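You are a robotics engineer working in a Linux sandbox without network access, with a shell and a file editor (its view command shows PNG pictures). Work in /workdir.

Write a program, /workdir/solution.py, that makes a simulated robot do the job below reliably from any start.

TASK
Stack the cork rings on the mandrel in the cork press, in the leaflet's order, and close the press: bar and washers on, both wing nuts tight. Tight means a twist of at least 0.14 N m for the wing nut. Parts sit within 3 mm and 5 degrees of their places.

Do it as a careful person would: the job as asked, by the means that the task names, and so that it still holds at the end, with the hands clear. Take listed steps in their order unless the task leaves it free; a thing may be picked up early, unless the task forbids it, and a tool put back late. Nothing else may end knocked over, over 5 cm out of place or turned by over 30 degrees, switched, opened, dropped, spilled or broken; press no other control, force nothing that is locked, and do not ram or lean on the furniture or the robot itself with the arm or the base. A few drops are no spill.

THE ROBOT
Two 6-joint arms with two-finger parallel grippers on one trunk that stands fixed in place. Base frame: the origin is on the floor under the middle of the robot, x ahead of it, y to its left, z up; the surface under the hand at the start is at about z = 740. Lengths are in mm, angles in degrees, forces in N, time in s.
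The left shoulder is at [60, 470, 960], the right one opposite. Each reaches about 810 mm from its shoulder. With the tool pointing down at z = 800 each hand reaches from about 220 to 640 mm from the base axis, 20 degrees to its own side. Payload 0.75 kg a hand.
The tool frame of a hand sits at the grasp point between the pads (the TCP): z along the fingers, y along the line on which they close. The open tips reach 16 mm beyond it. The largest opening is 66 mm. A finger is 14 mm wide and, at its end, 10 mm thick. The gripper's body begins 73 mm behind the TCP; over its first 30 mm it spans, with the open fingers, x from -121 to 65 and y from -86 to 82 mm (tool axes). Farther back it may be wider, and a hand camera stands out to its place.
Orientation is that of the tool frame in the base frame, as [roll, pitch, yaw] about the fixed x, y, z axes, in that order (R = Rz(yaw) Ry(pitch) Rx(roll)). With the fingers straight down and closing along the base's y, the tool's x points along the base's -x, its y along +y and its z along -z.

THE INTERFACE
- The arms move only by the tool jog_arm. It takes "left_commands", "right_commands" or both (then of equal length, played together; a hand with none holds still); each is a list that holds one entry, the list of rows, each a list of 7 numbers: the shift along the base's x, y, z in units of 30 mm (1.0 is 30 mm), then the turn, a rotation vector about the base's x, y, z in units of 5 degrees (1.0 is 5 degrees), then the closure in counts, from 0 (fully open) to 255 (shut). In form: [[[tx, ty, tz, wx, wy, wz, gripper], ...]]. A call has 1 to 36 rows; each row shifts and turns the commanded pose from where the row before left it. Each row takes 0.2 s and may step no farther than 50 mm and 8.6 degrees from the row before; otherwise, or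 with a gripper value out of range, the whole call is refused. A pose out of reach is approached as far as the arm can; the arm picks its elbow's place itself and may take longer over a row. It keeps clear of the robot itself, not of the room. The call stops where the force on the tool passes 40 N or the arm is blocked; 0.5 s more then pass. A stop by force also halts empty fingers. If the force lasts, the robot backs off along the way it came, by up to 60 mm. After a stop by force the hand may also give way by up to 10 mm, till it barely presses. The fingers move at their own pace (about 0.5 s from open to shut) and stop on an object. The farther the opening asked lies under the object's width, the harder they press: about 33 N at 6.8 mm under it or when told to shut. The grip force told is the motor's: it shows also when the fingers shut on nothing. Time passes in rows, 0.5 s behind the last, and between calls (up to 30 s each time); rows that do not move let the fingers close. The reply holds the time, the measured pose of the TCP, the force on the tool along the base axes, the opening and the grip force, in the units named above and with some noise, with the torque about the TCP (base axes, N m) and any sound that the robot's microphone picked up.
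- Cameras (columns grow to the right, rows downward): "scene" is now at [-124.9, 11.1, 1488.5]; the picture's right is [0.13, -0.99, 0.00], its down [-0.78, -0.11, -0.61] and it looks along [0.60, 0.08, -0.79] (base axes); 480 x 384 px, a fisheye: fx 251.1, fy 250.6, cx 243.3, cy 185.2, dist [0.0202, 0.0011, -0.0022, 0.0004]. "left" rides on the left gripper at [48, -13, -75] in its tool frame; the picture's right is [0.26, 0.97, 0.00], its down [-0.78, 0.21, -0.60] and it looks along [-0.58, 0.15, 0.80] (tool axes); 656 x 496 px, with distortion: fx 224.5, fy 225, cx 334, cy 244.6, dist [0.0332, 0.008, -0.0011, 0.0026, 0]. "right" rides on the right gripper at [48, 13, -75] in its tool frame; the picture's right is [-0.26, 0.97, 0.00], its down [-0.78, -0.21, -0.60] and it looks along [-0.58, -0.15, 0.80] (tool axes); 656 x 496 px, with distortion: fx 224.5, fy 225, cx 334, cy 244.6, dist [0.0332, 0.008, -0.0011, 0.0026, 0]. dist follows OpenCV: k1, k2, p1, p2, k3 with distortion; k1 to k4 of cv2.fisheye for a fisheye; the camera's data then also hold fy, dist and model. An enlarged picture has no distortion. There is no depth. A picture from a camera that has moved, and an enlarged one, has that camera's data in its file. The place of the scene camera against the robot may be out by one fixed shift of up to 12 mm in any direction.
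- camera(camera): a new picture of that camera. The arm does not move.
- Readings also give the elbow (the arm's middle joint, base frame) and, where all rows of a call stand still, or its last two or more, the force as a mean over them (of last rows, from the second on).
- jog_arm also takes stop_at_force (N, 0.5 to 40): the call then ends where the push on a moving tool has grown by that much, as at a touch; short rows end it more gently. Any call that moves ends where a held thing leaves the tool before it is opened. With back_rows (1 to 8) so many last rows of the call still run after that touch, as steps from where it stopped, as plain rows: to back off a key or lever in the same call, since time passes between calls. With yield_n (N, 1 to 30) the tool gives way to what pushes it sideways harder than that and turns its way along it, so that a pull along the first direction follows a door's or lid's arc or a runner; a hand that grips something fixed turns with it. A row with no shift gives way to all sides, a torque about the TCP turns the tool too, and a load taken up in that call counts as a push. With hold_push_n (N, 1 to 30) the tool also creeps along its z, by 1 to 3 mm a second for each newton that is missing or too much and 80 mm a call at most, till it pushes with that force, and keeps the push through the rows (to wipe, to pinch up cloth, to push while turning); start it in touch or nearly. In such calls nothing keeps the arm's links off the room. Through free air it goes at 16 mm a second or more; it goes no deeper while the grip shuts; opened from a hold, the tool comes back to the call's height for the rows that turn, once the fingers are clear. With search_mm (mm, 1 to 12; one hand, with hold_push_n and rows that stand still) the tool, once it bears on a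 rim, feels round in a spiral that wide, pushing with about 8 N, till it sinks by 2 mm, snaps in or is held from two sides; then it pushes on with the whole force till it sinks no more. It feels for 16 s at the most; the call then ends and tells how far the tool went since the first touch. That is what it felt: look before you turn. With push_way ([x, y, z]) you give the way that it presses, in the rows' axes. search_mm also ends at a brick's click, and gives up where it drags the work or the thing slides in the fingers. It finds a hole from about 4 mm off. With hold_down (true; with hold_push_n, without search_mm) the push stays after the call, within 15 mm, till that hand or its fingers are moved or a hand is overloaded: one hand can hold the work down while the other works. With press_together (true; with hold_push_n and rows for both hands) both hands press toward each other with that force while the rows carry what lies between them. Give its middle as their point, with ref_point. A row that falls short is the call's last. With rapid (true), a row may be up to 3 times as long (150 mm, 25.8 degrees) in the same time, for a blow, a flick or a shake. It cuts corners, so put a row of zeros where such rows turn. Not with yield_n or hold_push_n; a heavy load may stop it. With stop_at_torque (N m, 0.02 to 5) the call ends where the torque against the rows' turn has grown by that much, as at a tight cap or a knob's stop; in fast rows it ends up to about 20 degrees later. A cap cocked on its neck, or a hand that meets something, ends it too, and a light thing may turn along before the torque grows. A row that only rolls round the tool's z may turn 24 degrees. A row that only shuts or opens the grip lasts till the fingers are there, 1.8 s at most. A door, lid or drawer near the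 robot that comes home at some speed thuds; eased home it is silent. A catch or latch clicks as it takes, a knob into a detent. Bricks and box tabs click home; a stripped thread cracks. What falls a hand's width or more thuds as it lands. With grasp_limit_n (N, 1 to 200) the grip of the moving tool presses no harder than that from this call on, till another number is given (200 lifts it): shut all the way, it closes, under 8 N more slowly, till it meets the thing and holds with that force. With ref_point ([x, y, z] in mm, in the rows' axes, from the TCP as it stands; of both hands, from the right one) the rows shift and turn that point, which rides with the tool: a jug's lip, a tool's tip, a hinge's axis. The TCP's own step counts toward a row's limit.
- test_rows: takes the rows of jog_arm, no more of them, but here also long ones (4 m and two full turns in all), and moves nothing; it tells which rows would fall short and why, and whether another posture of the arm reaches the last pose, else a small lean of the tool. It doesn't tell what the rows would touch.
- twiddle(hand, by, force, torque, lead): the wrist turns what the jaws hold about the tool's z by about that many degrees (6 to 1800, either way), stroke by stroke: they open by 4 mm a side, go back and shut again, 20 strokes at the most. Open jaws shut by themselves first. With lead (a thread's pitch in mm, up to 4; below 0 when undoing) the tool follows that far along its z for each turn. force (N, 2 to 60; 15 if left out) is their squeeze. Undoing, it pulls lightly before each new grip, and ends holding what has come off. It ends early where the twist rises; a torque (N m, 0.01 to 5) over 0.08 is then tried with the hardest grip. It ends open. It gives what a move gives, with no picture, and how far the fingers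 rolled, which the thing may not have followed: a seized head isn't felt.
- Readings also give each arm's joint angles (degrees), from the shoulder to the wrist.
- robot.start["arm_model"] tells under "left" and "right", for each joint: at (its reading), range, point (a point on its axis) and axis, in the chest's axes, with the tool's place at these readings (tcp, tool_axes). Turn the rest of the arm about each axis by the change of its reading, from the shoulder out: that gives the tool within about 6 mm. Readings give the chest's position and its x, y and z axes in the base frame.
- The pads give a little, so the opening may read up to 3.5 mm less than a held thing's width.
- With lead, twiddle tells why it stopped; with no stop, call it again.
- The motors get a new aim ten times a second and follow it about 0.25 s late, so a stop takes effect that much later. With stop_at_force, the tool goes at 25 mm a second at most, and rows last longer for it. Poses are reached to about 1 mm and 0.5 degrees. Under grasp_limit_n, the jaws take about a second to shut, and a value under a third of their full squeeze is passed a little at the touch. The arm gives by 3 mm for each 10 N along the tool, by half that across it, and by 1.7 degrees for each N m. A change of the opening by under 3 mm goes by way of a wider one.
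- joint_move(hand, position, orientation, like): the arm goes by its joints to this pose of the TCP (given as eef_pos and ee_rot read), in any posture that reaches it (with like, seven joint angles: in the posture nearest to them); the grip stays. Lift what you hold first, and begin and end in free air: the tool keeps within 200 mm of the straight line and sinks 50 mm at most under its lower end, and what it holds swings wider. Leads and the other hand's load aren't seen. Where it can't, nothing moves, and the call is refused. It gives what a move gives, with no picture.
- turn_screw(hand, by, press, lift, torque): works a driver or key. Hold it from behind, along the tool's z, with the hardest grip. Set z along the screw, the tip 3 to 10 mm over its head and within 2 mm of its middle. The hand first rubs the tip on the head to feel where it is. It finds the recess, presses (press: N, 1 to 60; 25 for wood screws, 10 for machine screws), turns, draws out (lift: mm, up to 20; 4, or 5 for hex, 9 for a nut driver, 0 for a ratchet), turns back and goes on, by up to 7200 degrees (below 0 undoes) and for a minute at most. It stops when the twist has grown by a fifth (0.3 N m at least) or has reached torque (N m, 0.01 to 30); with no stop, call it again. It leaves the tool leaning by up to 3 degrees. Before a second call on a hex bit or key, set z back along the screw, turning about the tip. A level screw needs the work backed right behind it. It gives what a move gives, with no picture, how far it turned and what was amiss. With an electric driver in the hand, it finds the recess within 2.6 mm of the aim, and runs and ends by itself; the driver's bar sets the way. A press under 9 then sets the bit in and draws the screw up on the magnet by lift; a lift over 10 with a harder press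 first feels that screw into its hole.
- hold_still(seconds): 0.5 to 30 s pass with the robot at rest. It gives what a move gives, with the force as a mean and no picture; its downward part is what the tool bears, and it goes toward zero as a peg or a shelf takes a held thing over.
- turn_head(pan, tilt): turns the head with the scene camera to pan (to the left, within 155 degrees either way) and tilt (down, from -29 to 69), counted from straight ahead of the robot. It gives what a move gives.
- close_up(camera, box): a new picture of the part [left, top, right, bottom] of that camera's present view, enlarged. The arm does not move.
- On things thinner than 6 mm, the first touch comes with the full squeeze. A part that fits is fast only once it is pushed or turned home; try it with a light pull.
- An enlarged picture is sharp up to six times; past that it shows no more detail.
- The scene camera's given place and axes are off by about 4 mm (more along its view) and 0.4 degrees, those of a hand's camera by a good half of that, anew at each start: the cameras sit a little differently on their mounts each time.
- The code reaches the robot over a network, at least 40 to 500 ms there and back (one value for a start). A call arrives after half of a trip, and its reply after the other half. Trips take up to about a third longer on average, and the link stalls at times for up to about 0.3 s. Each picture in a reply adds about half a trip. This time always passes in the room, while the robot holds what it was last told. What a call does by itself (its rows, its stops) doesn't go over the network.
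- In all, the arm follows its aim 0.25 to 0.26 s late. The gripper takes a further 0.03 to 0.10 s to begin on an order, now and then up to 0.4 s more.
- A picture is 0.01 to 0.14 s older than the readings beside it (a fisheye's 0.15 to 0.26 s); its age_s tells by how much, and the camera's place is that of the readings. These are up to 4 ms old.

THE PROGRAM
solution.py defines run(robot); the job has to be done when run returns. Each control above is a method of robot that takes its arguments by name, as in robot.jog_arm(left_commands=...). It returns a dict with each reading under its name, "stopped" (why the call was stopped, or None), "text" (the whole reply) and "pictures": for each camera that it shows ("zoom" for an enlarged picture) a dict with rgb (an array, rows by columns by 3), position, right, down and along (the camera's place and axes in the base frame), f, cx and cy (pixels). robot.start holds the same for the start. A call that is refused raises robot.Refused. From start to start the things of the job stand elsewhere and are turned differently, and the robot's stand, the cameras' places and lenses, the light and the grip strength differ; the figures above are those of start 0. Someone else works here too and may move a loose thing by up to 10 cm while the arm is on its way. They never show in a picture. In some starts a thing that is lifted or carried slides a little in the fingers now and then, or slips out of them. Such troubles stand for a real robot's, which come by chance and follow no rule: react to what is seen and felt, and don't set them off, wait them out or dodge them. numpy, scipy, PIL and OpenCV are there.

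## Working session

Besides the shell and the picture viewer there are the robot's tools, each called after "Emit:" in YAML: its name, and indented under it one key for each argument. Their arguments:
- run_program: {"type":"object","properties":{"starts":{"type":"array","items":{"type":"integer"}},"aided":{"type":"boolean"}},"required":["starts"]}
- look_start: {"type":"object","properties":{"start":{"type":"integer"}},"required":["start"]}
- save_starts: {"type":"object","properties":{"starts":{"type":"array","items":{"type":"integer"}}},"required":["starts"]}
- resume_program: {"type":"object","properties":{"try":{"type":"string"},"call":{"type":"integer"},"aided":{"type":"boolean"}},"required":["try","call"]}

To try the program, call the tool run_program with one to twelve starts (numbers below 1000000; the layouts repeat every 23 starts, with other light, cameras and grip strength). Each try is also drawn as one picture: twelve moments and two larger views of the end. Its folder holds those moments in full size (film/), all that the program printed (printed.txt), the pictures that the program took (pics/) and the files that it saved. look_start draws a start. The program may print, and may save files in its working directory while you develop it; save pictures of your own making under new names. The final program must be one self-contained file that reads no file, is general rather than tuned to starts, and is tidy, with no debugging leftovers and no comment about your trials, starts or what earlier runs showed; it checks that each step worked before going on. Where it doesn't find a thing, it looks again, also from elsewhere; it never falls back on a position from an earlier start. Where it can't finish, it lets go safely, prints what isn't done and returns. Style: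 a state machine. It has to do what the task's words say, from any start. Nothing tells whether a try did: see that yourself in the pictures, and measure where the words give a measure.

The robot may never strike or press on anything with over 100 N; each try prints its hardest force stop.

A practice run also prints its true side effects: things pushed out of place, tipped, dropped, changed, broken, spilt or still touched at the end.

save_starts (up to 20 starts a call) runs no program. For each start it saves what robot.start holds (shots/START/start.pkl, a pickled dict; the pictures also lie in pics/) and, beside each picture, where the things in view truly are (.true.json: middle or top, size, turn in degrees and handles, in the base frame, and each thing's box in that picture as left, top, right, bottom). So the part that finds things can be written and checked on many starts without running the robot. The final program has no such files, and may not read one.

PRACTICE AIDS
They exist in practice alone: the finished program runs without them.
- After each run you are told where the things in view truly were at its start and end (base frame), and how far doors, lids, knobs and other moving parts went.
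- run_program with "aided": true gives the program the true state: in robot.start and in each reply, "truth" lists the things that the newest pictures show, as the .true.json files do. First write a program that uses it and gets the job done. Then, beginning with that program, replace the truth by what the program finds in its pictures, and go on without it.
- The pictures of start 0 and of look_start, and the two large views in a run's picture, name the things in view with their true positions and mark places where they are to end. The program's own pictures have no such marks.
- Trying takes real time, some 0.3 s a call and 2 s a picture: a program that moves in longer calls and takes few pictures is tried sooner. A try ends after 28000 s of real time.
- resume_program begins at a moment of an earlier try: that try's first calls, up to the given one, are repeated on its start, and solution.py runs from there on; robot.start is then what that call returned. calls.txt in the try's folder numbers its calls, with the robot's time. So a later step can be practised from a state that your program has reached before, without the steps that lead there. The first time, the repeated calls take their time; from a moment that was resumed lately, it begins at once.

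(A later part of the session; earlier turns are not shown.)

```bash
cd /workdir; cat src/i_job.py
```

```text
# ---------------------------------------------------------------------------------------------
# The job, as a state machine.
# ---------------------------------------------------------------------------------------------

ENTRY = {"mandrel": 7, "bar": 5, "washer": 3.5, "nut": 2, **dict.fromkeys(RINGS, 7)}
IN_PLACE = {"mandrel": 0.35, "bar": 0.5, "washer": 0.45, "nut": 0.35, **dict.fromkeys(RINGS, 0.5)}   # least scores
TIGHT = 0.6     # N m as the wrist reads it, which leaves a wide margin for its friction
PATIENCE = 30   # plans and troubles for one step of the job before giving up


class State(Enum):
    SURVEY = auto()      # find the things with the scene camera
    CALIBRATE = auto()   # learn where each hand truly is
    SEARCH = auto()      # look again for missing parts with the scene camera
    SWEEP = auto()       # look for them from the hands
    CHOOSE = auto()      # plan the next move
    SIGHT = auto()       # go to the part and look at it closely
    DRAG = auto()        # draw it to where it can be taken
    GRASP = auto()       # take it
    LAY = auto()         # lay it down on the table
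    HOVER = auto()       # bring it over its rod or hole
    INSERT = auto()      # ease it in
    RELEASE = auto()     # let go of it
    CHECK = auto()       # see that it is in its place
    RECHECK = auto()     # look for it there from elsewhere
    TIGHTEN = auto()     # bring a hand over a wing nut
    STROKE = auto()      # give the nut half a turn
    VERIFY = auto()      # look the closed press over
    RECOVER = auto()     # get clear after a step went wrong
    FINISH = auto()      # let go and clear the hands
    END = auto()


# Where to go on after a trouble in a state, if not by choosing anew.
RESUME = {State.SURVEY: State.SURVEY, State.CALIBRATE: State.CALIBRATE, State.SEARCH: State.SEARCH,
          State.INSERT: State.RECHECK, State.RELEASE: State.RECHECK, State.CHECK: State.RECHECK,
          State.RECHECK: State.RECHECK, State.TIGHTEN: State.TIGHTEN, State.STROKE: State.TIGHTEN,
          State.VERIFY: State.VERIFY}


class Trouble(Exception):
    """A step didn't work; then is the state in which to go on, if not the usual one."""

    def __init__(self, complaint, then=None):
        super().__init__(complaint)
        self.then = then


def require(condition, complaint, then=None):
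    if not condition:
        raise Trouble(complaint, then)


@dataclass
class Winding:
    """How far the work on one wing nut has got."""
    nut: Thing
    seated: float   # the height at which it will bear on its washer
    turned: float = 0
    tight: bool = False

    @property
    def gap(self):
        return self.nut.place[2] - self.seated


class Job:
    def __init__(self, robot):
        self.robot = robot
        self.arms = [Arm(robot, side) for side in SIDES]
        self.arm = self.arms[0]                      # the one at work
        self.bench = self.vantage = None             # vantage is the scene camera's corrected pose
        self.move = self.part = None                 # the move in hand, and its part as last seen
        self.seat = self.turn = self.mouth = None    # the seat as the hand sees it
        self.misses = self.level = 0                 # failed tries at the seat, and how much higher they felt it
        self.hints, self.dropped = [], False         # where missing parts may be, and whether one has fallen
        self.windings, self.stance = [], None        # the nut in work comes first; the hand's axes over it
        self.complaint = self.resume = None
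        self.efforts, self.done = 0, False

    def run(self):
        state = State.SURVEY
        while state is not State.END:
            log('STATE', state.name)
            try:
                state = getattr(self, state.name.lower())()
            except (Trouble, self.robot.Refused, ValueError, cv2.error) as error:
                log('TROUBLE', error if isinstance(error, Trouble) else traceback.format_exc())
                self.complaint = error
                if state is not State.RECOVER:
                    self.resume = getattr(error, "then", None) or RESUME.get(state, State.CHOOSE)
                state = State.END if state is State.FINISH else State.RECOVER
            save(self, state)
        print("The press is stacked and closed." if self.done else f"Not done: {self.undone()} ({self.complaint}).")

    def undone(self):
        return ", ".join((*ORDER[len(self.bench.placed) if self.bench else 0:], "tightening the wing nuts"))

    def persevere(self):
        self.efforts += 1
        require(self.efforts <= PATIENCE, self.complaint or "it takes too many moves")

    # Looking ------------------------------------------------------------------------------------

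    @staticmethod
    def parking(arm):
        return frame([230, 440 * SIDES[arm.side], 1090], pointing(0, 0))

    def park(self, *arms):
        for arm in arms:
            if arm.off(self.parking(arm)) > 50:
                busy, self.arm = self.arm, arm
                arm.travel(self.parking(arm), self.bench.obstacles())
                require(arm.off(self.parking(arm)) < 50, "the hand couldn't get clear")
                self.arm = busy

    def go(self, arm, pose):
        """Bring one hand to a pose, with the other out of its way."""
        self.park(*(other for other in self.arms if other is not arm))
        self.arm = arm
        require(arm.travel(pose, self.bench.obstacles()), "the hand couldn't get there")

    def handiest(self, plan):
        """The arm for which a plan comes cheapest, and that plan; the one at work is preferred."""
        options = [(cost + 0.5 * (arm is not self.arm), (arm, way)) for arm in self.arms for cost, way in [plan(arm)]]
        return cheapest(options)[1] or (None, None)

    def look_at(self, point, distance):
        """Bring a hand to where it sees that point; tells whether one could."""
        arm, pose = self.handiest(lambda arm: plan_look(arm, point, distance, self.bench.obstacles()))
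        if arm:
            self.go(arm, pose)
            arm.grip(WIDEST)
        return arm is not None

    def register(self, landmarks=None):
        """Correct the hand's calibration by a wide picture: (view, the motion that the picture still asks for)."""
        arm, bench = self.arm, self.bench
        landmarks = landmarks or [t for t in bench.fixtures + bench.loose
                                  if t.kind in FIXTURES[:3] or t.kind in RINGS and t.tilt < 4]
        view = arm.look()
        log('register', arm.pose[:3, 3])
        motion = arm.calibration.register(view, arm.q, landmarks, solids_of(bench.things))
        log('      ->', arm.pose[:3, 3], motion is not None)
        return view, np.eye(4) if motion is None else motion, motion is not None

    def overview(self):
        """A plan of the table from close-ups of the scene camera."""
        boxes = [[u, v, u + 84, v + 84] for v in (105, 182) for u in range(36, 345, 77)]
        return make_plan([View.of(self.robot.close_up(camera="scene", box=box)["pictures"]["zoom"]) for box in boxes])

    def survey(self):
        for arm in self.arms:
            arm.swing_to(solve(arm.side, self.parking(arm)))
        self.robot.turn_head(pan=(0, 14, -14)[self.efforts % 3], tilt=48)
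        survey = Survey(self.overview())
        fixtures = survey.fixtures()
        require(fixtures and fixtures[0].kind == "press" and (len(fixtures) == len(FIXTURES) or self.efforts > 2),
                "the press or its boards weren't found")
        self.bench = Bench(survey.outline, fixtures, survey.parts(fixtures, ORDER))
        self.vantage, self.hints = survey.plan.pose, survey.doubts
        log('loose', [(t.kind, *np.round(t.place).tolist(), round(t.tilt), round(float(t.score), 2)) for t in self.bench.loose], 'missing', self.bench.missing)
        return State.CALIBRATE

    def calibrate(self):
        x, y, _ = self.bench.press.place
        for arm in self.arms:
            sign, seen = SIDES[arm.side], 0
            for dx, dy, z, azimuth, tilt, roll in ((-170, 170, 1030, 0, 0, 0), (-120, 230, 1010, -55, 20, 10),
                                                   (-190, 60, 1010, 25, 15, -25), (-120, 200, 1000, -20, 40, 0)):
                place = [max(x + dx, 280), sign * np.clip(sign * y + dy, 0, 450), z]
                self.go(arm, frame(place, pointing(sign * azimuth, tilt) @ rot_z(sign * roll)))
                arm.mounted = arm.mounted or arm.find_fingers()
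                seen += self.register()[2]
            require(arm.mounted and seen > 1, "a hand's camera recognises too little")
        return State.SWEEP if self.bench.missing else State.CHOOSE

    def search(self):
        bench = self.bench
        self.park(*self.arms)
        plan = self.overview()
        plan.pose = self.vantage
        survey = Survey(plan)
        bench.fixtures = [survey.revisit(thing, solids_of(bench.things, thing)) for thing in bench.fixtures]
        found = survey.parts(bench.fixtures + bench.placed, ORDER[len(bench.placed):], self.dropped)
        bench.update(found)
        self.hints += survey.doubts
        log('found', [(t.kind, *np.round(t.place).tolist(), round(t.tilt), round(float(t.score), 2)) for t in found], 'missing', bench.missing)
        shot(survey.plan, found + bench.fixtures[:3], 'search')
        return State.SWEEP if bench.missing else State.CHOOSE

    def sweep(self):
        bench, obstacles = self.bench, self.bench.obstacles()
        points = bench.likely_places(self.hints)
        self.hints = []
        while points and bench.missing:
            point = points.pop(0)
            if self.look_at(point, 170):
                self.register()
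                view = self.arm.look([point], 130)
                survey = Survey(make_plan([view]), bench.outline, bench.things)
                found = survey.parts(bench.things, bench.missing, self.dropped)
                bench.loose += [part for part in found if not bench.disproved(part)]
                log('swept', point, [(t.kind, *np.round(t.place).tolist(), round(t.tilt), round(float(t.score), 2)) for t in found])
                shot(view, found, 'sweep')
                points = [point for point in points if not view.shows(point, 25, obstacles.solids)]
        if not bench.candidates:
            self.efforts += PATIENCE // 3
            raise Trouble(f"the {bench.kind} wasn't found", State.SEARCH)
        return State.CHOOSE

    # Fetching -----------------------------------------------------------------------------------

    def choose(self):
        bench = self.bench
        self.persevere()
        if len(bench.placed) == len(ORDER):
            seated = bench.placed[-3].place[2] + (HEIGHT["washer"] + HEIGHT["nut"]) / 2
            self.windings = [Winding(nut, seated) for nut in bench.placed[:-3:-1]]
            return State.TIGHTEN
        if not bench.candidates:
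            return State.SEARCH
        self.move, self.misses, self.level = bench.next_move(self.arms, self.arm), 0, 0
        require(self.move, f"there is no way to take the {bench.kind}", State.SEARCH)
        log('MOVE', self.move.arm.side, self.move.part.kind, self.move.part.place, self.move.part.tilt, *((self.move.hold.tilt, self.move.hold.aside, self.move.hold.width, self.move.opening, self.move.skew, 'to', self.move.seat.pose[:3, 3]) if isinstance(self.move, Carry) else ('DRAG', self.move.shift)))
        return State.SIGHT

    def sight(self):
        bench, move = self.bench, self.move
        arm, expected = move.arm, move.part
        bench.failures[move.key] += 1
        arm.grip(move.opening)
        self.go(arm, approach(expected.kind, move.tool(expected)))
        self.register()
        bench.forget(expected)
        self.part = part = sight(arm, expected, 12, solids_of(bench.things))
        if part.score < SURE[part.kind]:
            bench.phantoms.append(expected)
            bench.failures[move.key] -= 0.7
            self.hints = [expected.place]
            raise Trouble(f"the {part.kind} isn't where it was seen", State.SEARCH)
        noted, change = bench.note(part), difference(part.pose, expected.pose)
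        if (np.linalg.norm(change[:3]) > 6 or np.linalg.norm(change[3:]) > 9
                or isinstance(move, Carry) and move.room(noted, bench.obstacles(noted)) < 0):
            bench.failures[move.key] -= 0.7
            raise Trouble(f"the {part.kind} lies otherwise than it seemed")
        return State.GRASP if isinstance(move, Carry) else State.DRAG

    def drag(self):
        arm, bench, move, part = self.arm, self.bench, self.move, self.close_in()
        tool, point = move.tool(part), move.point
        arm.settle(shifted(tool, 4 * UP), point, 0.7, 1.5)
        for press in (0, 5):
            miss = apply(arm.pose, point) - apply(tool, point)
            if arm.bearing < arm.FREE:
                arm.sink(np.r_[-miss * [miss[2] > 2, miss[2] > 2, miss[2] > 0], 0, 0, 0], point, press)
        miss = apply(arm.pose, point) - apply(tool, point)
        log('hooked', miss, arm.bearing, point, move.aside)
        shot(arm.look([part.place], 40), [part], 'hooked')
        require(np.hypot(*miss[:2]) < 5 and miss[2] < 2.5, f"the fingers didn't come down on the {part.kind}")
        arm.rub(move.end(arm.pose))
        moved = bench.flat(part.kind, apply(arm.pose, point) - move.aside)
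        log('dragged', apply(arm.pose, point) - part.place, arm.bearing)
        bench.forget(self.part)
        arm.glide(shifted(arm.pose, 35 * UP))
        arm.grip(FORK_OPEN)
        self.find_again(moved)
        return State.CHOOSE

    def find_again(self, expected):
        """Note where a part has come to lie."""
        part = sight(self.arm, expected, 15, solids_of(self.bench.things))
        self.hints = [expected.place]
        require(part.score > SURE[part.kind], f"the {part.kind} has gone astray", State.SEARCH)
        self.bench.note(part)

    def close_in(self):
        """Bring the fingers close to the part; gives the part as it is seen from there."""
        arm, part = self.arm, self.part
        require(arm.glide(approach(part.kind, self.move.tool(part), 0.25)), "the hand met something")
        closer = sight(arm, part, 3, solids_of(self.bench.others(part)))
        alike = angle_between(closer.pose[:3, 2], part.pose[:3, 2]) < 8
        return closer if alike and closer.score > SURE[part.kind] else part

    def grasp(self):
        arm, bench, move, part = self.arm, self.bench, self.move, self.close_in()
        tool = move.tool(part)
        if move.grounded:
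            arm.settle(shifted(tool, 2 * UP), PAD, 0.8, 2)
            arm.set_down(tool, PAD)
        else:
            arm.settle(tool, PAD, 1.2, 1.0)
        miss = difference(arm.pose @ frame(PAD), tool @ frame(PAD))
        log('at part', miss, arm.bearing)
        require(np.hypot(*miss[:2]) < 3.5 and abs(miss[2]) < 3.5 and np.linalg.norm(miss[3:]) < 5 and not arm.stopped,
                f"the fingers didn't get round the {part.kind}")
        pose = inverse(arm.pose) @ tool @ inverse(move.grip)
        pose[1, 3] = 0
        if move.grounded:
            arm.relax()
        arm.grip(move.hold.width - 1.5)
        arm.grip(0)
        arm.load, arm.width = Thing(part.kind, pose), move.hold.width
        log('gripped', arm.opening)
        if arm.holding:
            arm.glide(shifted(arm.pose, (45 if part.kind == "mandrel" else 25) * UP), 6)
        if not arm.holding:
            arm.load = None
            arm.grip(move.opening)
            raise Trouble(f"the {part.kind} wasn't gripped")
        bench.forget(self.part)
        return State.HOVER if move.seat.depth else State.LAY

    def laying(self):
        """The hand's and the part's pose for laying it down: on a free spot or, failing that, where it lay."""
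        arm, move, obstacles = self.arm, self.move, self.bench.obstacles()
        kind, planned = arm.load.kind, [] if move.seat.depth else [move.seat]
        for spot in planned + self.bench.spots(kind, arm, kind == "mandrel" or move.hold in SHIFTING)[:200]:
            grip = laid(kind, inverse(arm.load.pose), spot)
            turn = plan_place(arm, move.hold, grip, spot, obstacles)[1]
            if turn is not None:
                self.bench.failures[move.key] -= 0.8 * (spot in planned)
                return spot.at(0, turn) @ grip, spot.at(0, turn)
        require(kind != "mandrel", "there is nowhere to lay the mandrel")
        return move.tool(self.part), self.part.pose

    def lay(self):
        arm, kind = self.arm, self.arm.load.kind
        self.examine()
        tool, pose = self.laying()
        self.go(arm, shifted(tool, 30 * UP))
        self.register()
        arm.glide(shifted(tool, 6 * UP))
        arm.set_down(tool, PAD)
        log('laid', difference(arm.pose, tool), arm.bearing)
        require(arm.holding, f"the {kind} slipped")
        arm.relax()
        self.let_go()
        arm.glide(approach(kind, arm.pose))
        self.find_again(Thing(kind, pose))
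        return State.CHOOSE

    def examine(self, *also):
        """Take a close-up of the held part, and of these points too, and learn from it how the part is held."""
        arm = self.arm
        require(arm.holding, f"the {arm.load.kind} slipped")
        view = arm.look([underside(arm.held), *also], EXTENT[arm.load.kind] + 4)
        inspect(arm, view)
        shot(view, [arm.held], 'held')
        return view

    def let_go(self):
        self.arm.load = None
        self.arm.grip(released(self.arm.width))

    # Fitting ------------------------------------------------------------------------------------

    def hover(self):
        arm, bench, seat = self.arm, self.bench, self.move.seat
        kind, grip = arm.load.kind, inverse(arm.load.pose)
        self.turn = plan_place(arm, self.move.hold, grip, seat, bench.obstacles())[1]
        tilt = heading(-grip[2, [2, 0]])
        if self.turn is None or kind != "mandrel" and not (-15 < tilt < 63 and abs(grip[2, 1]) < 0.3):
            return State.LAY
        pose = seat.at(seat.depth + HOVER, self.turn) @ grip
        self.go(arm, pose @ frame([0, 35 * SIDES[arm.side] * (kind == "bar"), 0]))
        require(arm.holding, f"the {kind} slipped")
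        view, motion, _ = self.register([bench.press])
        shot(view, [Thing("press", motion @ bench.press.pose)], 'wide') if kind not in RINGS else 0
        self.seat = seat.moved(motion)
        self.mouth = underside(Thing(kind, self.seat.at(seat.depth + self.level)))
        if kind == "bar":
            inspect(arm, view)
            shot(view, [arm.held], 'held')
        else:
            self.mouth = find_mouth(self.examine(self.mouth), kind, self.mouth)
        require(angle_between(inverse(arm.load.pose)[:3, 2], grip[:3, 2]) < 10, f"the {kind} has turned in the fingers")
        return State.INSERT

    def insert(self):
        arm, kind, seat = self.arm, self.arm.load.kind, self.seat
        push = min(arm.FREE + 1.5 * self.misses, 8) if kind in RINGS else 8
        entered = enter(arm, self.mouth, seat.at(0, self.turn)[:3, :3], ENTRY[kind], push)
        require(arm.holding, f"the {kind} slipped")
        if kind == "nut":
            require(start_thread(arm), "the nut didn't take the thread")
            return State.RELEASE
        if kind == "mandrel" and not entered:
            learn_from_touch(arm, self.mouth)
        elif kind in RINGS or not entered:
            felt = 0 if entered else underside(arm.held)[2] - self.mouth[2]
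            self.level = np.clip(self.level + 0.6 * felt, -2, 2)
            self.examine(self.mouth)
            entered = entered and arm.held.tilt < 14 and span(underside(arm.held), self.mouth) < 7
        require(entered, f"the {kind} didn't go on")
        grip = inverse(arm.load.pose)
        height = descent(arm.side, self.move.hold, grip, self.move.seat, self.turn, self.bench.obstacles())[1]
        height = seat.depth - ENTRY[kind] - 5 if height is None and kind in RINGS else height or 0
        arm.glide(seat.at(height, self.turn) @ grip, 8, touch=True)
        log('down', height, arm.held.place - seat.pose[:3, 3], arm.bearing)
        for _ in range(3):
            offset = arm.held.place - seat.at(height)[:3, 3]
            high = offset[2] > 1.5 and height == 0 and arm.bearing < arm.PRESSING
            if high or np.hypot(*offset[:2]) > 1.2 and kind in RINGS:
                arm.sink(np.r_[-offset, 0, 0, 0], underside(arm.load), 2 * high)
                log('home', arm.held.place - seat.pose[:3, 3], arm.bearing)
        require(kind != "bar" or offset[2] < 8, "the bar doesn't go down over the mandrel")
        return State.RELEASE

    def release(self):
        arm, kind = self.arm, self.bench.kind
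        arm.relax()
        self.let_go()
        self.bench.unsure = [self.fitted(self.move.seat)]
        if kind in RINGS:
            away = shifted(arm.pose, max(self.mouth[2] + 28 - arm.pose[2, 3], 20) * UP)
        else:
            away = backed(arm.pose, 70 if kind == "mandrel" else 35)
        require(arm.glide(away, 12), "the hand met something")
        return State.CHECK

    def fitted(self, seat):
        """The part in hand as it stands when it is on that seat; a nut has only just taken its thread."""
        return Thing(self.bench.kind, seat.at(seat.depth * (self.bench.kind == "nut"), self.turn))

    def confirm(self, seat):
        """Count the part as placed if the hand sees it on that seat."""
        bench, part = self.bench, self.fitted(seat)
        found = sight_fitted(self.arm, part, solids_of(bench.fixtures + bench.placed))
        if found.score < IN_PLACE[part.kind] or abs(found.place[2] - part.place[2]) > 5:
            return False
        log('PLACED', part.kind, len(bench.placed) + 1, found.score, difference(found.pose, part.pose))
        bench.placed.append(self.fitted(self.move.seat))
        bench.failures.clear()
        bench.unsure, self.efforts, self.dropped = [], 0, False
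        return True

    def check(self):
        return State.CHOOSE if self.confirm(self.seat) else State.RECHECK

    def recheck(self):
        bench, seat = self.bench, self.move.seat
        part = self.fitted(seat)
        bench.unsure = [part]
        point = underside(part) + min(HEIGHT[part.kind], 40) * UP
        for distance in (60, 110):
            if self.look_at(point, distance) and self.confirm(seat.moved(self.register([bench.press])[1])):
                return State.CHOOSE
        bench.unsure, self.hints, self.dropped = [], [part.place], True
        raise Trouble(f"the {part.kind} isn't in its place", State.SEARCH)

    # Closing ------------------------------------------------------------------------------------

    def tighten(self):
        self.persevere()
        nut = self.windings[0].nut
        arm, self.stance = self.handiest(lambda arm: plan_fork(arm, nut, self.bench.obstacles()))
        require(arm, "no hand can turn the nut")
        arm.grip(FORK_OPEN)
        self.go(arm, shifted(fork_pose(nut, self.stance), 35 * UP))
        arm.anchor()
        self.register([self.bench.press])
        return State.STROKE

    def stroke(self):
        arm, (work, other) = self.arm, self.windings
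        nut = sight_fitted(arm, work.nut, ())
        if nut.score < 0.3:
            work.tight = False
            self.misses += 1
            if self.misses > 2:
                self.lose(work.nut)
            raise Trouble("the nut isn't seen on its stud")
        work.nut, self.misses = nut, 0
        contact = straddle(arm, nut, self.stance)
        require(contact is not None, "the fingers didn't get astride the nut")
        if work.gap > 0.2 and work.turned < 1560 and arm.roll(STROKE_END - arm.q[5], stop_at_torque=0.15):
            twist = 0
        else:
            if arm.stopped:
                arm.roll(-25, 8)
                arm.anchor()
            twist = wind(arm, max(contact, arm.q[5] + 20), TIGHT)
        turned = max(arm.q[5] - contact, 0)
        work.turned += turned
        work.tight = twist >= TIGHT
        other.tight = other.tight and turned < 30
        log('STROKE', work.nut.place[1], 'gap', work.gap, 'turned', turned, work.turned, 'twist', twist)
        arm.roll(-12, 6)
        arm.grip(FORK_OPEN)
        require(not arm.stopped and work.turned < 4000, "the nut doesn't get tight")
        if not work.tight and (other.tight or work.gap > 1.2 or work.turned < other.turned + 270):
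            return State.STROKE
        arm.glide(shifted(arm.pose, 35 * UP))
        self.windings.reverse()
        return State.VERIFY if work.tight and other.tight else State.TIGHTEN

    def lose(self, nut):
        """A nut has come off its stud, so it is to be found and put on again."""
        bench = self.bench
        bench.placed = bench.placed[:-2] + [max(bench.placed[-2:], key=lambda thing: span(thing.place, nut.place))]
        self.hints, self.dropped = [nut.place], True
        raise Trouble("a nut has come off its stud", State.SEARCH)

    def verify(self):
        bench = self.bench
        bar = next(part for part in bench.placed if part.kind == "bar")
        require(self.look_at(bar.place, 90), "no hand can look at the bar")
        motion = self.register([bench.press])[1]
        found = sight_fitted(self.arm, Thing("bar", motion @ bar.pose), solids_of(bench.fixtures))
        offset = difference(found.pose, motion @ bar.pose)
        log('VERIFY', found.score, offset, [w.gap for w in self.windings])
        self.done = (found.score > 0.4 and abs(offset[2]) < 4.5 and found.tilt < 5
                     and all(work.gap < 4.5 for work in self.windings))
        self.complaint = "the bar or a nut isn't down in its place"
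        return State.FINISH

    # Troubles -----------------------------------------------------------------------------------

    def recover(self):
        arm, slipped = self.arm, self.arm.load and not self.arm.holding
        self.efforts += 1
        if self.efforts > PATIENCE + 4:
            return State.FINISH
        lowest = underside(arm.held) if arm.holding else apply(arm.pose, TIP * UP)
        if slipped:
            self.hints, self.dropped = [arm.held.place], True
            self.let_go()
        elif self.resume is State.TIGHTEN:
            arm.grip(FORK_OPEN)
        if lowest[2] < 975:
            on_rod = self.mouth is not None and span(lowest, self.mouth) < 30
            arm.glide(shifted(arm.pose, max(25, on_rod and self.mouth[2] + 12 - lowest[2]) * UP), 8)
        if arm.load:
            self.misses += 1
            tries = 10 if arm.load.kind == "mandrel" else 5
            again = self.move.seat.depth and self.misses % tries and self.efforts < PATIENCE
            return State.HOVER if again else State.LAY
        if self.efforts > PATIENCE:
            return State.FINISH
        return State.SEARCH if slipped and self.resume is State.CHOOSE else self.resume

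    def finish(self):
        arm = self.arm
        if arm.holding:
            arm.glide(shifted(arm.pose, (TABLE - arm.pose[2, 3]) * UP), 4, stop_at_force=12)
            self.let_go()
            arm.glide(shifted(arm.pose, 50 * UP))
        if self.bench:
            self.park(arm, *self.arms)
        return State.END
```

```bash
cd /workdir; sed -n 1,270p src/g_plan.py
```

```text
# ---------------------------------------------------------------------------------------------
# Choosing how to take a part, how to set it down and where to look from.
# ---------------------------------------------------------------------------------------------

CORNER = np.array([8.5, 0, TIP])   # the fingertips' corner on the camera's side
ALL_ROUND = tuple(range(0, 360, 10))


@dataclass(frozen=True)
class Hold:
    """A way to hold a part."""
    kind: str
    tilt: float               # of the fingers from the part's axis
    price: float              # what speaks against it
    width: float
    height: float             # of the fingertips' corner over the part's underside
    turns: tuple = ALL_ROUND  # about the part's axis
    aside: float = 0          # how far from the axis, toward the wrist
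    firm: bool = True         # whether it will do for fitting the part

    def grip(self, turn=None, higher=0):
        """The tool's pose in the part's frame."""
        lift, axes, size = self.height + higher, pointing(0, self.tilt), HEIGHT[self.kind]
        behind = min(-5 * axes[0, 0], 0.35 * abs(size - lift) / math.tan(math.radians(max(self.tilt, 1))))
        return (frame(axes=rot_z(self.turns[0] if turn is None else turn))
                @ frame([-behind - self.aside, 0, lift - size / 2] - axes @ CORNER, axes))

    def levels(self, part):
        """What it costs to take the part so much higher up than the hold says."""
        return {-2.5: 0, 0: 0.5} if part.kind == "washer" and part.tilt > 6 else LEVELS[part.kind]

    def skews(self, part):
        """By how much the shutting fingers may turn the part."""
        return (0, -15, 15, -30, 30, -42, 42) if part.kind == "nut" and self.width < 20 and part.tilt < 10 else (0,)


class Pinch(Hold):
    """A nut that lies on its side, held by the tips of its wings; the tilt is from the vertical."""

    def grip(self, turn=None, higher=0):
        return (frame(9.55 * UP, ON_SIDE["nut"][:3, :3].T @ pointing(turn, self.tilt))
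                @ frame([-np.interp(self.tilt, (-15, 15), (PAD_X[0] + 1.7, PAD_X[1] - 1.7)), 0, 3.3 - TIP]))

    def levels(self, part):
        return {0: 0}


def holds(kind, prices, *more):
    return [Hold(kind, tilt, price, *more) for tilt, price in prices.items()]


RING_TILTS = {0: 0.2, 15: 0, 25: 0, 34: 0.1, 43: 0.4, 49: 0.8, 58: 1.5}
HOLDS = {
    "mandrel": holds("mandrel", {25: 0.2, 35: 0, 43: 0, 55: 0.2, 70: 0.6}, 6.3, 50),
    "bar": (holds("bar", {0: 0, 12: 0, 24: 0.1, 34: 0.3, 43: 0.7}, 30, 3, (-90, 90))
            + holds("bar", {12: 0.9, 24: 0.9, 34: 1.0, 43: 1.4}, 30, 3, (-90, 90), 25)
            + holds("bar", {0: 1.5, 15: 1.5, 30: 1.5, 43: 1.8}, 30, 3, (-90, 90), 55, False)
            + holds("bar", {0: 1.5, 15: 1.5, 30: 1.5}, 30, 3, (-90, 90), -55, False)),
    "washer": holds("washer", {0: 0, 10: 0.1, 20: 0.4, 30: 1.0, 40: 2.0}, 23.8, 0),
    "nut": (holds("nut", {0: 0, 10: 0.1, 20: 0.3, 30: 0.8, 40: 1.3, 49: 2}, 14.8, 1.2, (0, 180))
            + holds("nut", {0: 1.2, 15: 1.2, 30: 1.2, 43: 1.5}, 3.4, 9.5, (0, 180), 10, False)
            + holds("nut", {0: 1.5, 15: 1.5, 30: 1.5, 43: 1.8}, 37.4, 9, (-90, 90), 0, False)),
    **{kind: holds(kind, RING_TILTS, 31.7, 2 if HEIGHT[kind] > 10 else 0.7) for kind in RINGS}}
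# Pinches in which a nut can be set upright, and those in which it can only be laid down another way round.
RIGHTING = [Pinch("nut", tilt, price, 37.4, 0, (turn,), 0, False)
            for turn, tilt, price in ((90, 50, 0), (90, 46, 0.5), (-90, -42, 0.2), (-90, -38, 0.6))]
SHIFTING = [Pinch("nut", tilt, 0, 37.4, 0, (-90, 90), 0, False) for tilt in (-20, 0, 20, 40)]
LEVELS = {"mandrel": {0: 0}, "washer": {0: 0}, "nut": {0: 0, 3: 0.5}, "bar": {0: 0, 3: 0.5, 6.5: 1.1},
          **{kind: {0: 0, 3: 0.5, 6.5: 1.3} if HEIGHT[kind] > 10 else {0: 0, 1.5: 0.4, 3: 1} for kind in RINGS}}
ON_SIDE = {"nut": frame(8.6 * UP, rot([120, 0, 0])), "mandrel": frame(ROD * UP, rot_y(90))}


@dataclass(frozen=True, eq=False)
class Seat:
    """Where a part is to be put, and how far above that it meets its rod or hole, if any."""
    pose: np.ndarray
    depth: float = 0
    turns: tuple = ALL_ROUND

    def at(self, height, turn=0):
        return self.pose @ frame(height * UP, rot_z(turn))

    def moved(self, motion):
        return Seat(motion @ self.pose, self.depth, self.turns)


@dataclass(frozen=True, eq=False)
class Carry:
    """Taking a part to its seat in the press or, failing that, to a handier spot on the table."""
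    arm: Arm
    part: Thing
    hold: Hold
    grip: np.ndarray   # the tool's pose in the part's frame, as it is held
    skew: float        # by how much the shutting fingers turn the part
    opening: float
    grounded: bool     # whether the fingertips have to touch what the part lies on
    seat: Seat = None

    @property
    def key(self):
        return self.arm.side, self.hold

    def tool(self, part):
        return part.pose @ frame(axes=rot_z(self.skew)) @ self.grip

    def room(self, part, obstacles):
        """How much room the open fingers have as they close in on the part; none if they'd miss the ground."""
        if self.grounded and obstacles.finger_room(self.tool(part), self.opening) > 4:
            return -1
        return min(obstacles.finger_room(approach(part.kind, self.tool(part), share), self.opening, floor=False)
                   for share in (0, 0.3))


@dataclass(frozen=True, eq=False)
class Drag:
    """Drawing a part along the table with the shut fingertips pressed on it, best with a corner in its bore."""
    arm: Arm
    part: Thing
    axes: np.ndarray
    aside: np.ndarray   # where the part is pressed, from the middle of its top
    shift: np.ndarray = None
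    key, opening = "drag", 0

    @property
    def point(self):
        """The lowest point of the shut fingertips."""
        return np.array([np.interp(-self.axes[2, 0], (-0.12, 0.12), PAD_X),
                         np.interp(-self.axes[2, 1], (-0.12, 0.12), (-PAD_THICKNESS, PAD_THICKNESS)), TIP])

    def tool(self, part):
        return frame(apply(part.pose, HEIGHT[part.kind] / 2 * UP) + self.aside - self.axes @ self.point, self.axes)

    def end(self, tool):
        """Where the drag takes the hand from that pose; it turns along with the arm."""
        start = apply(tool, self.point)
        outward = start - shoulder(self.arm.side)
        turn = heading(outward + self.shift) - heading(outward)
        return frame(start + self.shift, rot_z(turn)) @ shifted(tool, -start)


def backed(tool, distance):
    return tool @ frame(-distance * UP)


def approach(kind, tool, share=1):
    """The tool's pose before it closes in on a part."""
    if kind == "mandrel":
        return backed(tool, 45 * share)
    return shifted(tool, 35 * share * unit(UP - tool[2, 1] * tool[:3, 1]))


def finger_cost(room):
    return np.inf if room < 0.5 else 2 * np.exp(-room / 2.5)


def body_cost(room):
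    return np.inf if room < 4 else 4 * np.exp(-room / 7)


def cheapest(options, extra=lambda option: 0):
    """The best of (cost, option) pairs, once the dear extra cost is added: (cost, option)."""
    best = (np.inf, None)
    for cost, option in sorted(options, key=itemgetter(0)):
        if cost >= best[0]:
            break
        best = min(best, (cost + extra(option), option), key=itemgetter(0))
    return best


def best_posture(arm, options, extra):
    """The best of (price, tool pose, option) triples, with the arm's strain and the extra cost: (cost, option)."""
    def rest(item):
        least, tool, option = item
        cost = effort(arm.side, arm.calibration.joints(tool, 1)) - least
        return cost + extra(tool, option) if cost < np.inf else cost

    cost, item = cheapest([(price + least, (least, tool, option)) for price, tool, option in options
                           for least in [strain(solve(arm.side, tool), 7)]], rest)
    return cost, item and item[2]


def plan_pick(arm, part, hold, obstacles):
    """The best way for this arm to take the part in that hold: (cost, grasp)."""
    if span(part.place, shoulder(arm.side)) > 830:
        return np.inf, None
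    grasps = {}

    def extra(tool, choice):
        turn, skew = choice
        start = approach(part.kind, tool)
        cost = body_cost(min(obstacles.body_room(arm.side, pose) for pose in (tool, start)))
        if cost + effort(arm.side, arm.calibration.joints(start, 1)) == np.inf:
            return np.inf
        width = max(hold.width, 30 * math.sin(math.radians(abs(skew))) + 4 * bool(skew))
        more, grasps[choice] = cheapest(
            [(price + 0.2 * (7 - play), Carry(arm, part, hold, hold.grip(turn, higher), skew, width + 2 * play,
                                              hold.height + higher == 0))
             for higher, price in hold.levels(part).items() for play in (7, 4, 2.5)],
            lambda grasp: finger_cost(grasp.room(part, obstacles)))
        return cost + more

    options = [((skew / 36) ** 2, part.pose @ hold.grip(turn + skew), (turn, skew))
               for turn in hold.turns for skew in hold.skews(part)]
    cost, choice = best_posture(arm, [option for option in options if option[1][2, 2] < -0.5], extra)
    return cost, grasps.get(choice)


def released(width):
    """The fingers' opening when they have let go of a part of that width."""
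    return width + (11 if width > 25 else 16)


def descent(side, hold, grip, seat, turn, obstacles):
    """How near to its seat the hand can bring the part, and what that costs: (cost, height)."""
    best, crowding = (np.inf, None), 0
    for height in np.linspace(seat.depth, 0, math.ceil(seat.depth / 12) + 1):
        tool = seat.at(height, turn) @ grip
        room = obstacles.finger_room(tool, released(hold.width), floor=False) - 3 * (hold.kind in RINGS)
        crowding = max(crowding, finger_cost(room) + body_cost(obstacles.body_room(side, tool)))
        cost = crowding + effort(side, solve(side, tool)) / 4
        if cost == np.inf:
            break
        if height == 0 or hold.kind in RINGS and height < seat.depth:
            best = min(best, (cost + (height / 80) ** 2, height))
    return best


def plan_place(arm, hold, grip, seat, obstacles):
    """The best turn about its axis with which to bring the part to its seat: (cost, turn)."""
    above = seat.depth + 20 * bool(seat.depth)
    return best_posture(arm, [(0, seat.at(above, turn) @ grip, turn) for turn in seat.turns],
                        lambda _, turn: descent(arm.side, hold, grip, seat, turn, obstacles)[0])


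def laid(kind, grip, spot):
    """The grip as it counts for laying a part on a spot: if the hand is too low, the part drops the last bit."""
    excess = angle_between(grip[:3, 2], -UP) - (48 if grip[2, 0] < 0 else 38)
    leaning = excess > 3 and spot.pose[2, 2] > 0.5
    lean = frame(axes=rot(leaning * excess * unit(np.cross(grip[:3, 2], -UP))))
    solids = Thing(kind, spot.pose @ lean).solids + fingers(spot.pose @ lean @ grip, 0)
    return shifted(lean @ grip, (TABLE - min(solid.low[2] for solid in solids)) * spot.pose[2, :3])


def hand_cost(arm, tool, opening, obstacles):
    return finger_cost(obstacles.finger_room(tool, opening)) + body_cost(obstacles.body_room(arm.side, tool))


def plan_hook(arm, part, obstacles):
    """The best way for this arm to press its fingertips on the part: (cost, drag)."""
    wings = Obstacles(part.solids[1:])

    def crowding(tool, _):
        cost = hand_cost(arm, tool, 0, obstacles)
        if cost == np.inf or any(wings.distance(solid, 1) < -1 for solid in fingers(tool, 0)):
            return np.inf
        return max(cost, hand_cost(arm, shifted(tool, 35 * UP), 0, obstacles))

    outward = heading(part.place - shoulder(arm.side))
    stances = [pointing(outward + azimuth, tilt) @ rot_z(roll) for azimuth in range(-90, 91, 10)
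               for tilt in range(0, 53, 4) for roll in range(-105, 106, 15)]
    for asides in ([0 * UP], circle(8, 0 * UP, 6)[:, 0])[:1 + (part.kind == "washer")]:
        drags = [Drag(arm, part, axes, aside) for axes in stances for aside in asides]
        cost, drag = best_posture(arm, [(np.exp(-np.abs(drag.axes[2, :2]).min() / 0.15), drag.tool(part), drag)
                                        for drag in drags], crowding)
        if drag:
            break
    return cost, drag


def plan_look(arm, point, distance, obstacles):
```

```bash
cd /workdir; sed -n 270,520p src/g_plan.py
```

```text
def plan_look(arm, point, distance, obstacles):
    """The best tool pose from which to see a point that far ahead of the fingers: (cost, pose)."""
    around = point + circle(12, 4 * UP, 6)[:, 0]

    def extra(pose, _):
        eye = (pose @ arm.calibration.mount)[:3, 3]
        hidden = np.any([solid.hides(eye, around) for solid in obstacles.solids if solid.high[2] > TABLE + 20], 0)
        return body_cost(min(obstacles.room(arm.side, pose, WIDEST, 40)) - 10) + 6 * hidden.mean()

    poses = [backed(frame(point, pointing(azimuth, tilt)), distance)
             for azimuth in ALL_ROUND[::3] for tilt in (0, 15, 30, 45)]
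    return best_posture(arm, [(1 + pose[2, 2], pose, pose) for pose in poses], extra)


def on_side(part):
    return part.kind == "nut" and part.tilt > 60


def variants(part):
    """The frames in which a part may be taken: a round one with its y level, a lying one from either end."""
    if part.kind == "bar":
        poses = [max((part.pose @ frame(axes=rot_y(turn)) for turn in (0, 180)), key=lambda pose: pose[2, 2])]
    elif part.kind == "nut":
        poses = [part.pose @ frame(axes=rot_z(180 * (on_side(part) and part.pose[2, 1] < 0)))]
    else:
        poses = [part.pose @ frame(axes=rot_y(turn)) for turn in (0, 180)[:1 + (part.tilt > 60)]]
        poses = [pose @ frame(axes=rot_z(heading(pose[2, :2]))) for pose in poses]
    return [Thing(part.kind, pose, part.score) for pose in poses]


# ---------------------------------------------------------------------------------------------
# What is known of the table and of the things on it, and the moves that this allows.
# ---------------------------------------------------------------------------------------------

ORDER = ("mandrel", "burl", "burl", "red", "plain", "plain", "plain", "green", "plain", "plain", "plain",
         "red", "burl", "bar", "washer", "washer", "nut", "nut")
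ROD_TOP = BLOCK_TOP - HOLE_DEPTH + HEIGHT["mandrel"]
RELAY_PRICE, DRAG_PRICE = 1.0, 2.0


class Bench:
    def __init__(self, outline, fixtures, loose):
        self.outline, self.fixtures, self.loose, self.placed = outline, fixtures, loose, []
        self.press = fixtures[0]
        left, right = max(outline[:, 1].max(), 660), min(outline[:, 1].min(), -660)
        self.walls = [block((-200, 900), ys, (TABLE, 1500)) for ys in ((right - 200, right), (left, left + 200))]
        self.failures = Counter()   # of each kind of move, since the last part was fitted
        self.phantoms = []          # parts that weren't there when the hand came for them
        self.unsure = []            # a part that was let go of in the press and hasn't been seen there yet

    @property
    def things(self):
        return self.fixtures + self.placed + self.unsure + self.loose

    @property
    def kind(self):
        return ORDER[len(self.placed)]

    @property
    def candidates(self):
        return [part for part in self.loose if part.kind == self.kind]

    @property
    def missing(self):
        return lacking(ORDER, self.placed + self.loose)

    def others(self, part):
        return [thing for thing in self.things if span(thing.place, part.place) > 0.01]

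    def forget(self, part):
        self.loose = [thing for thing in self.loose if span(thing.place, part.place) > 0.01]

    def note(self, part):
        """Take in a part that a hand has seen, set down on what is under it; gives it as noted."""
        pose = part.pose if part.tilt > 4 else frame(part.place, swing(part.pose[:3, 2], UP) @ part.pose[:3, :3])
        self.loose.append(rested(Thing(part.kind, pose, part.score), part.place + UP, solids_of(self.things), 3, 3))
        return self.loose[-1]

    def disproved(self, part):
        return sum(t.kind == part.kind and span(t.place, part.place) < 6 for t in self.phantoms) > (part.score > 0.7)

    def update(self, found):
        """Take in a new survey; of the parts that it doesn't show, keep as many as are lacking."""
        old, self.loose = self.loose, [part for part in found if not self.disproved(part)]
        for part in old:
            if part.kind in self.missing and all(span(part.place, thing.place) > 15 for thing in self.loose):
                self.loose.append(part)

    def flat(self, kind, point):
        """A part lying flat under that point."""
        return rested(Thing(kind, frame([*point[:2], TABLE + 12])), np.r_[point[:2], 2000], solids_of(self.fixtures))

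    def likely_places(self, hints):
        """Where to look for missing parts: at the hints, in the scene camera's blind spots, then all round."""
        board = next((thing for thing in self.fixtures if thing.kind == "parts board"), self.press)
        stand = apply(board.pose, STAND)
        first = [*hints[:1], *apply(self.press.pose, [[55, -50, 0], [55, 50, 0]]), stand + 35 * unit(stand * [1, 1, 0]),
                 *hints[1:4]]
        middle = (board.place + first[0]) / 2
        return ([np.r_[point[:2], TABLE + 4] for point in first]
                + sorted((point + 4 * UP for point in self.grid(45, 10)
                          if min(span(point, shoulder(side)) for side in SIDES) < 740), key=lambda p: span(p, middle)))

    def obstacles(self, but=None):
        return Obstacles(solids_of(self.others(but) if but else self.things) + self.walls)

    def inside(self, point):
        """How far that point is from the table's edges."""
        return cv2.pointPolygonTest(np.float32(self.outline[:, :2]), (float(point[0]), float(point[1])), True)

    def grid(self, step, border):
        points = [np.array([x, y, TABLE]) for x in range(260, 720, step) for y in range(-750, 751, step)]
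        return [point for point in points if self.inside(point) > border]

    def seats(self):
        """Where the next part may go."""
        kind = self.kind
        level = BLOCK_TOP + sum(HEIGHT[thing.kind] for thing in self.placed if thing.kind in (*RINGS, "bar"))
        level += {"mandrel": -HOLE_DEPTH, "nut": HEIGHT["washer"]}.get(kind, 0)
        mouth = BLOCK_TOP if kind == "mandrel" else ROD_TOP if kind in RINGS else STUD_TOP
        poses = [self.press.pose @ frame([0, y, level + HEIGHT[kind] / 2]) for y in (-STUD_Y, STUD_Y)]
        if kind not in ("washer", "nut"):
            poses = [self.press.pose @ frame((level + HEIGHT[kind] / 2) * UP)]
        elif self.placed[-1].kind == kind:
            poses = [max(poses, key=lambda pose: span(pose[:3, 3], self.placed[-1].place))]
        return [Seat(pose, mouth - level, (0, 180) if kind == "bar" else ALL_ROUND) for pose in poses]

    def spots(self, kind, arm, lying=False):
        """Free spots on the table for a part, upright or on its side, from the handiest for this arm on."""
        obstacles, spots = self.obstacles(), []
        rest = ON_SIDE[kind] if lying else frame(HEIGHT[kind] / 2 * UP)
        period, ahead, turns = ((360, 90, (0,)) if kind == "nut" and lying else
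                                {"nut": (180, 0, (0, 180)), "bar": (180, 90, (0, 180)),
                                 "mandrel": (360, 180, ALL_ROUND)}.get(kind, (1, 0, ALL_ROUND)))
        for point in self.grid(30, 50):
            way = point - shoulder(arm.side)
            distance = np.hypot(*way[:2])
            for yaw in range(0, period, 30) if distance < 640 else ():
                pose = frame(point, rot_z(yaw)) @ rest
                room = obstacles.gap(Thing(kind, shifted(pose, UP)).solids[0], 50, floor=False)
                if room > (30 if kind == "nut" else 15):
                    spots.append((((distance - 500) / 120) ** 2 + abs(point[1]) / 200 + (50 - room) / 20
                                  + (wrap(heading(way) - yaw - ahead, period) / 60) ** 2, Seat(pose, 0, turns)))
        return [seat for _, seat in sorted(spots, key=itemgetter(0))]

    def price(self, arm, hold):
        return hold.price + 1.5 * self.failures[arm.side, hold]

    def servings(self, arms):
        """What it costs each arm to bring the next part to each seat in each hold: (cost, (arm, hold, seat))."""
        obstacles = self.obstacles()
        options = [(self.price(arm, hold) + plan_place(arm, hold, hold.grip(), seat, obstacles)[0], (arm, hold, seat))
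                   for arm in arms for hold in HOLDS[self.kind] if hold.firm for seat in self.seats()]
        return [option for option in options if option[0] < np.inf]

    def grasps(self, arms, part, ways=None):
        """The best grasp for each arm and each way to hold the part: (cost, grasp)."""
        obstacles, ways = self.obstacles(part), ways or (RIGHTING if on_side(part) else HOLDS[part.kind])
        return [(cost + self.price(arm, hold), grasp) for arm in arms for hold in ways
                for variant in variants(part) for cost, grasp in [plan_pick(arm, variant, hold, obstacles)] if grasp]

    def direct(self, parts, servings):
        """The cheapest way to bring one of the parts straight to the press: (cost, carry)."""
        carries = {}

        def extra(option):
            part, (arm, hold, seat) = option
            cost, grasp = plan_pick(arm, part, hold, self.obstacles(part))
            carries[option] = grasp and replace(grasp, seat=seat)
            return cost

        parts = [variant for part in parts for variant in variants(part)]
        cost, option = cheapest([(cost, (part, serving)) for cost, serving in servings for part in parts], extra)
        return cost, carries.get(option)

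    def relay(self, grasps, spots, onward):
        """The cheapest way to carry a part, in one of the grasps, to one of the spots: (cost, carry)."""
        carries = []

        def laying(grasp):
            grip = laid(grasp.part.kind, grasp.grip, spot)
            return plan_place(grasp.arm, grasp.hold, grip, spot, self.obstacles(grasp.part))[0]

        for rank, spot in enumerate(spots[:150] if grasps else ()):
            if rank > 5 and cheapest(carries)[1]:
                break
            cost, grasp = cheapest(grasps, laying)
            if grasp:
                cost += RELAY_PRICE + onward(Thing(grasp.part.kind, spot.pose))
                carries.append((cost, replace(grasp, seat=spot)))
        return cheapest(carries)

    def turn_about(self, arms, nut):
        """The cheapest way to lay a nut, still on its side, so that it can be set upright: (cost, carry)."""
        grasps = self.grasps(arms, nut, SHIFTING)
        spots = self.spots("nut", cheapest(grasps)[1].arm, True) if grasps else []
        cost, carry = self.relay(grasps, spots, lambda moved: cheapest(self.grasps(arms, moved))[0])
        return cost + RELAY_PRICE + 4, carry

    def drags(self, hook, obstacles):
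        """The drags from that hook that keep clear of the obstacles: in each direction the longest, and a few more."""
        arm, part = hook.arm, hook.part
        for way in range(0, 360, 15):
            clear = []
            for length in range(10, 151, 10):
                drag = replace(hook, shift=length * rot_z(way)[:, 0])
                tool, moved = drag.end(hook.tool(part)), Thing(part.kind, shifted(part.pose, drag.shift + UP / 2))
                if (effort(arm.side, arm.calibration.joints(tool, 1)) + hand_cost(arm, tool, 0, obstacles) == np.inf
                        or obstacles.gap(moved.solids[0], 5, floor=False) < min(length / 10 - 2, 4)
                        or self.inside(moved.place) < 40):
                    break
                clear.append(drag)
            yield from clear[:0:-4]

    def drag(self, arms, part):
        """The cheapest way to draw a part to where it can be taken, or at least into the open: (cost, drag)."""
        obstacles, options = self.obstacles(part), []
        for arm in arms if part.kind not in ("mandrel", "bar") and part.tilt < 42 else ():
            cost, hook = plan_hook(arm, part, obstacles)
            if hook:
                options += [(cost + np.linalg.norm(drag.shift) / 150, drag) for drag in self.drags(hook, obstacles)]

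        def onward(drag):
            moved = self.flat(part.kind, part.place + drag.shift)
            gain = span(moved.place, self.press.place) - span(part.place, self.press.place)
            ways = [(hold.price, (arm, hold)) for arm in arms for hold in HOLDS[part.kind]]
            return min(12 - gain / 30, cheapest(ways, lambda way: plan_pick(way[0], moved, way[1], obstacles)[0])[0])

        cost, drag = cheapest(options, onward)
        return cost + DRAG_PRICE + 2 * (part.kind == "nut") + self.failures[Drag.key], drag

    def next_move(self, arms, busy):
        """The best Carry or Drag for the part whose turn it is, or None; the busy arm is preferred."""
        parts = self.candidates
        servings = [(cost + 0.3 * (serving[0] is not busy), serving) for cost, serving in self.servings(arms)]
        if not servings:
            return None
        least, (server, _, _) = cheapest(servings)
        moves = [self.direct(parts, servings)]
        if cheapest(moves)[0] > least + 2:
            grasps = [grasp for part in parts for grasp in self.grasps(arms, part)]
            spots = self.spots(self.kind, server)
            moves.append(self.relay(grasps, spots, lambda part: self.direct([part], servings)[0]))
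        for part in parts:
            if cheapest(moves)[0] > least + 5:
                cost, move = (self.turn_about if on_side(part) else self.drag)(arms, part)
                moves.append((cost + least, move))
        log('move', self.kind, cheapest(moves)[0], np.array([m[0] for m in moves]), least)
        return cheapest(moves)[1]
```

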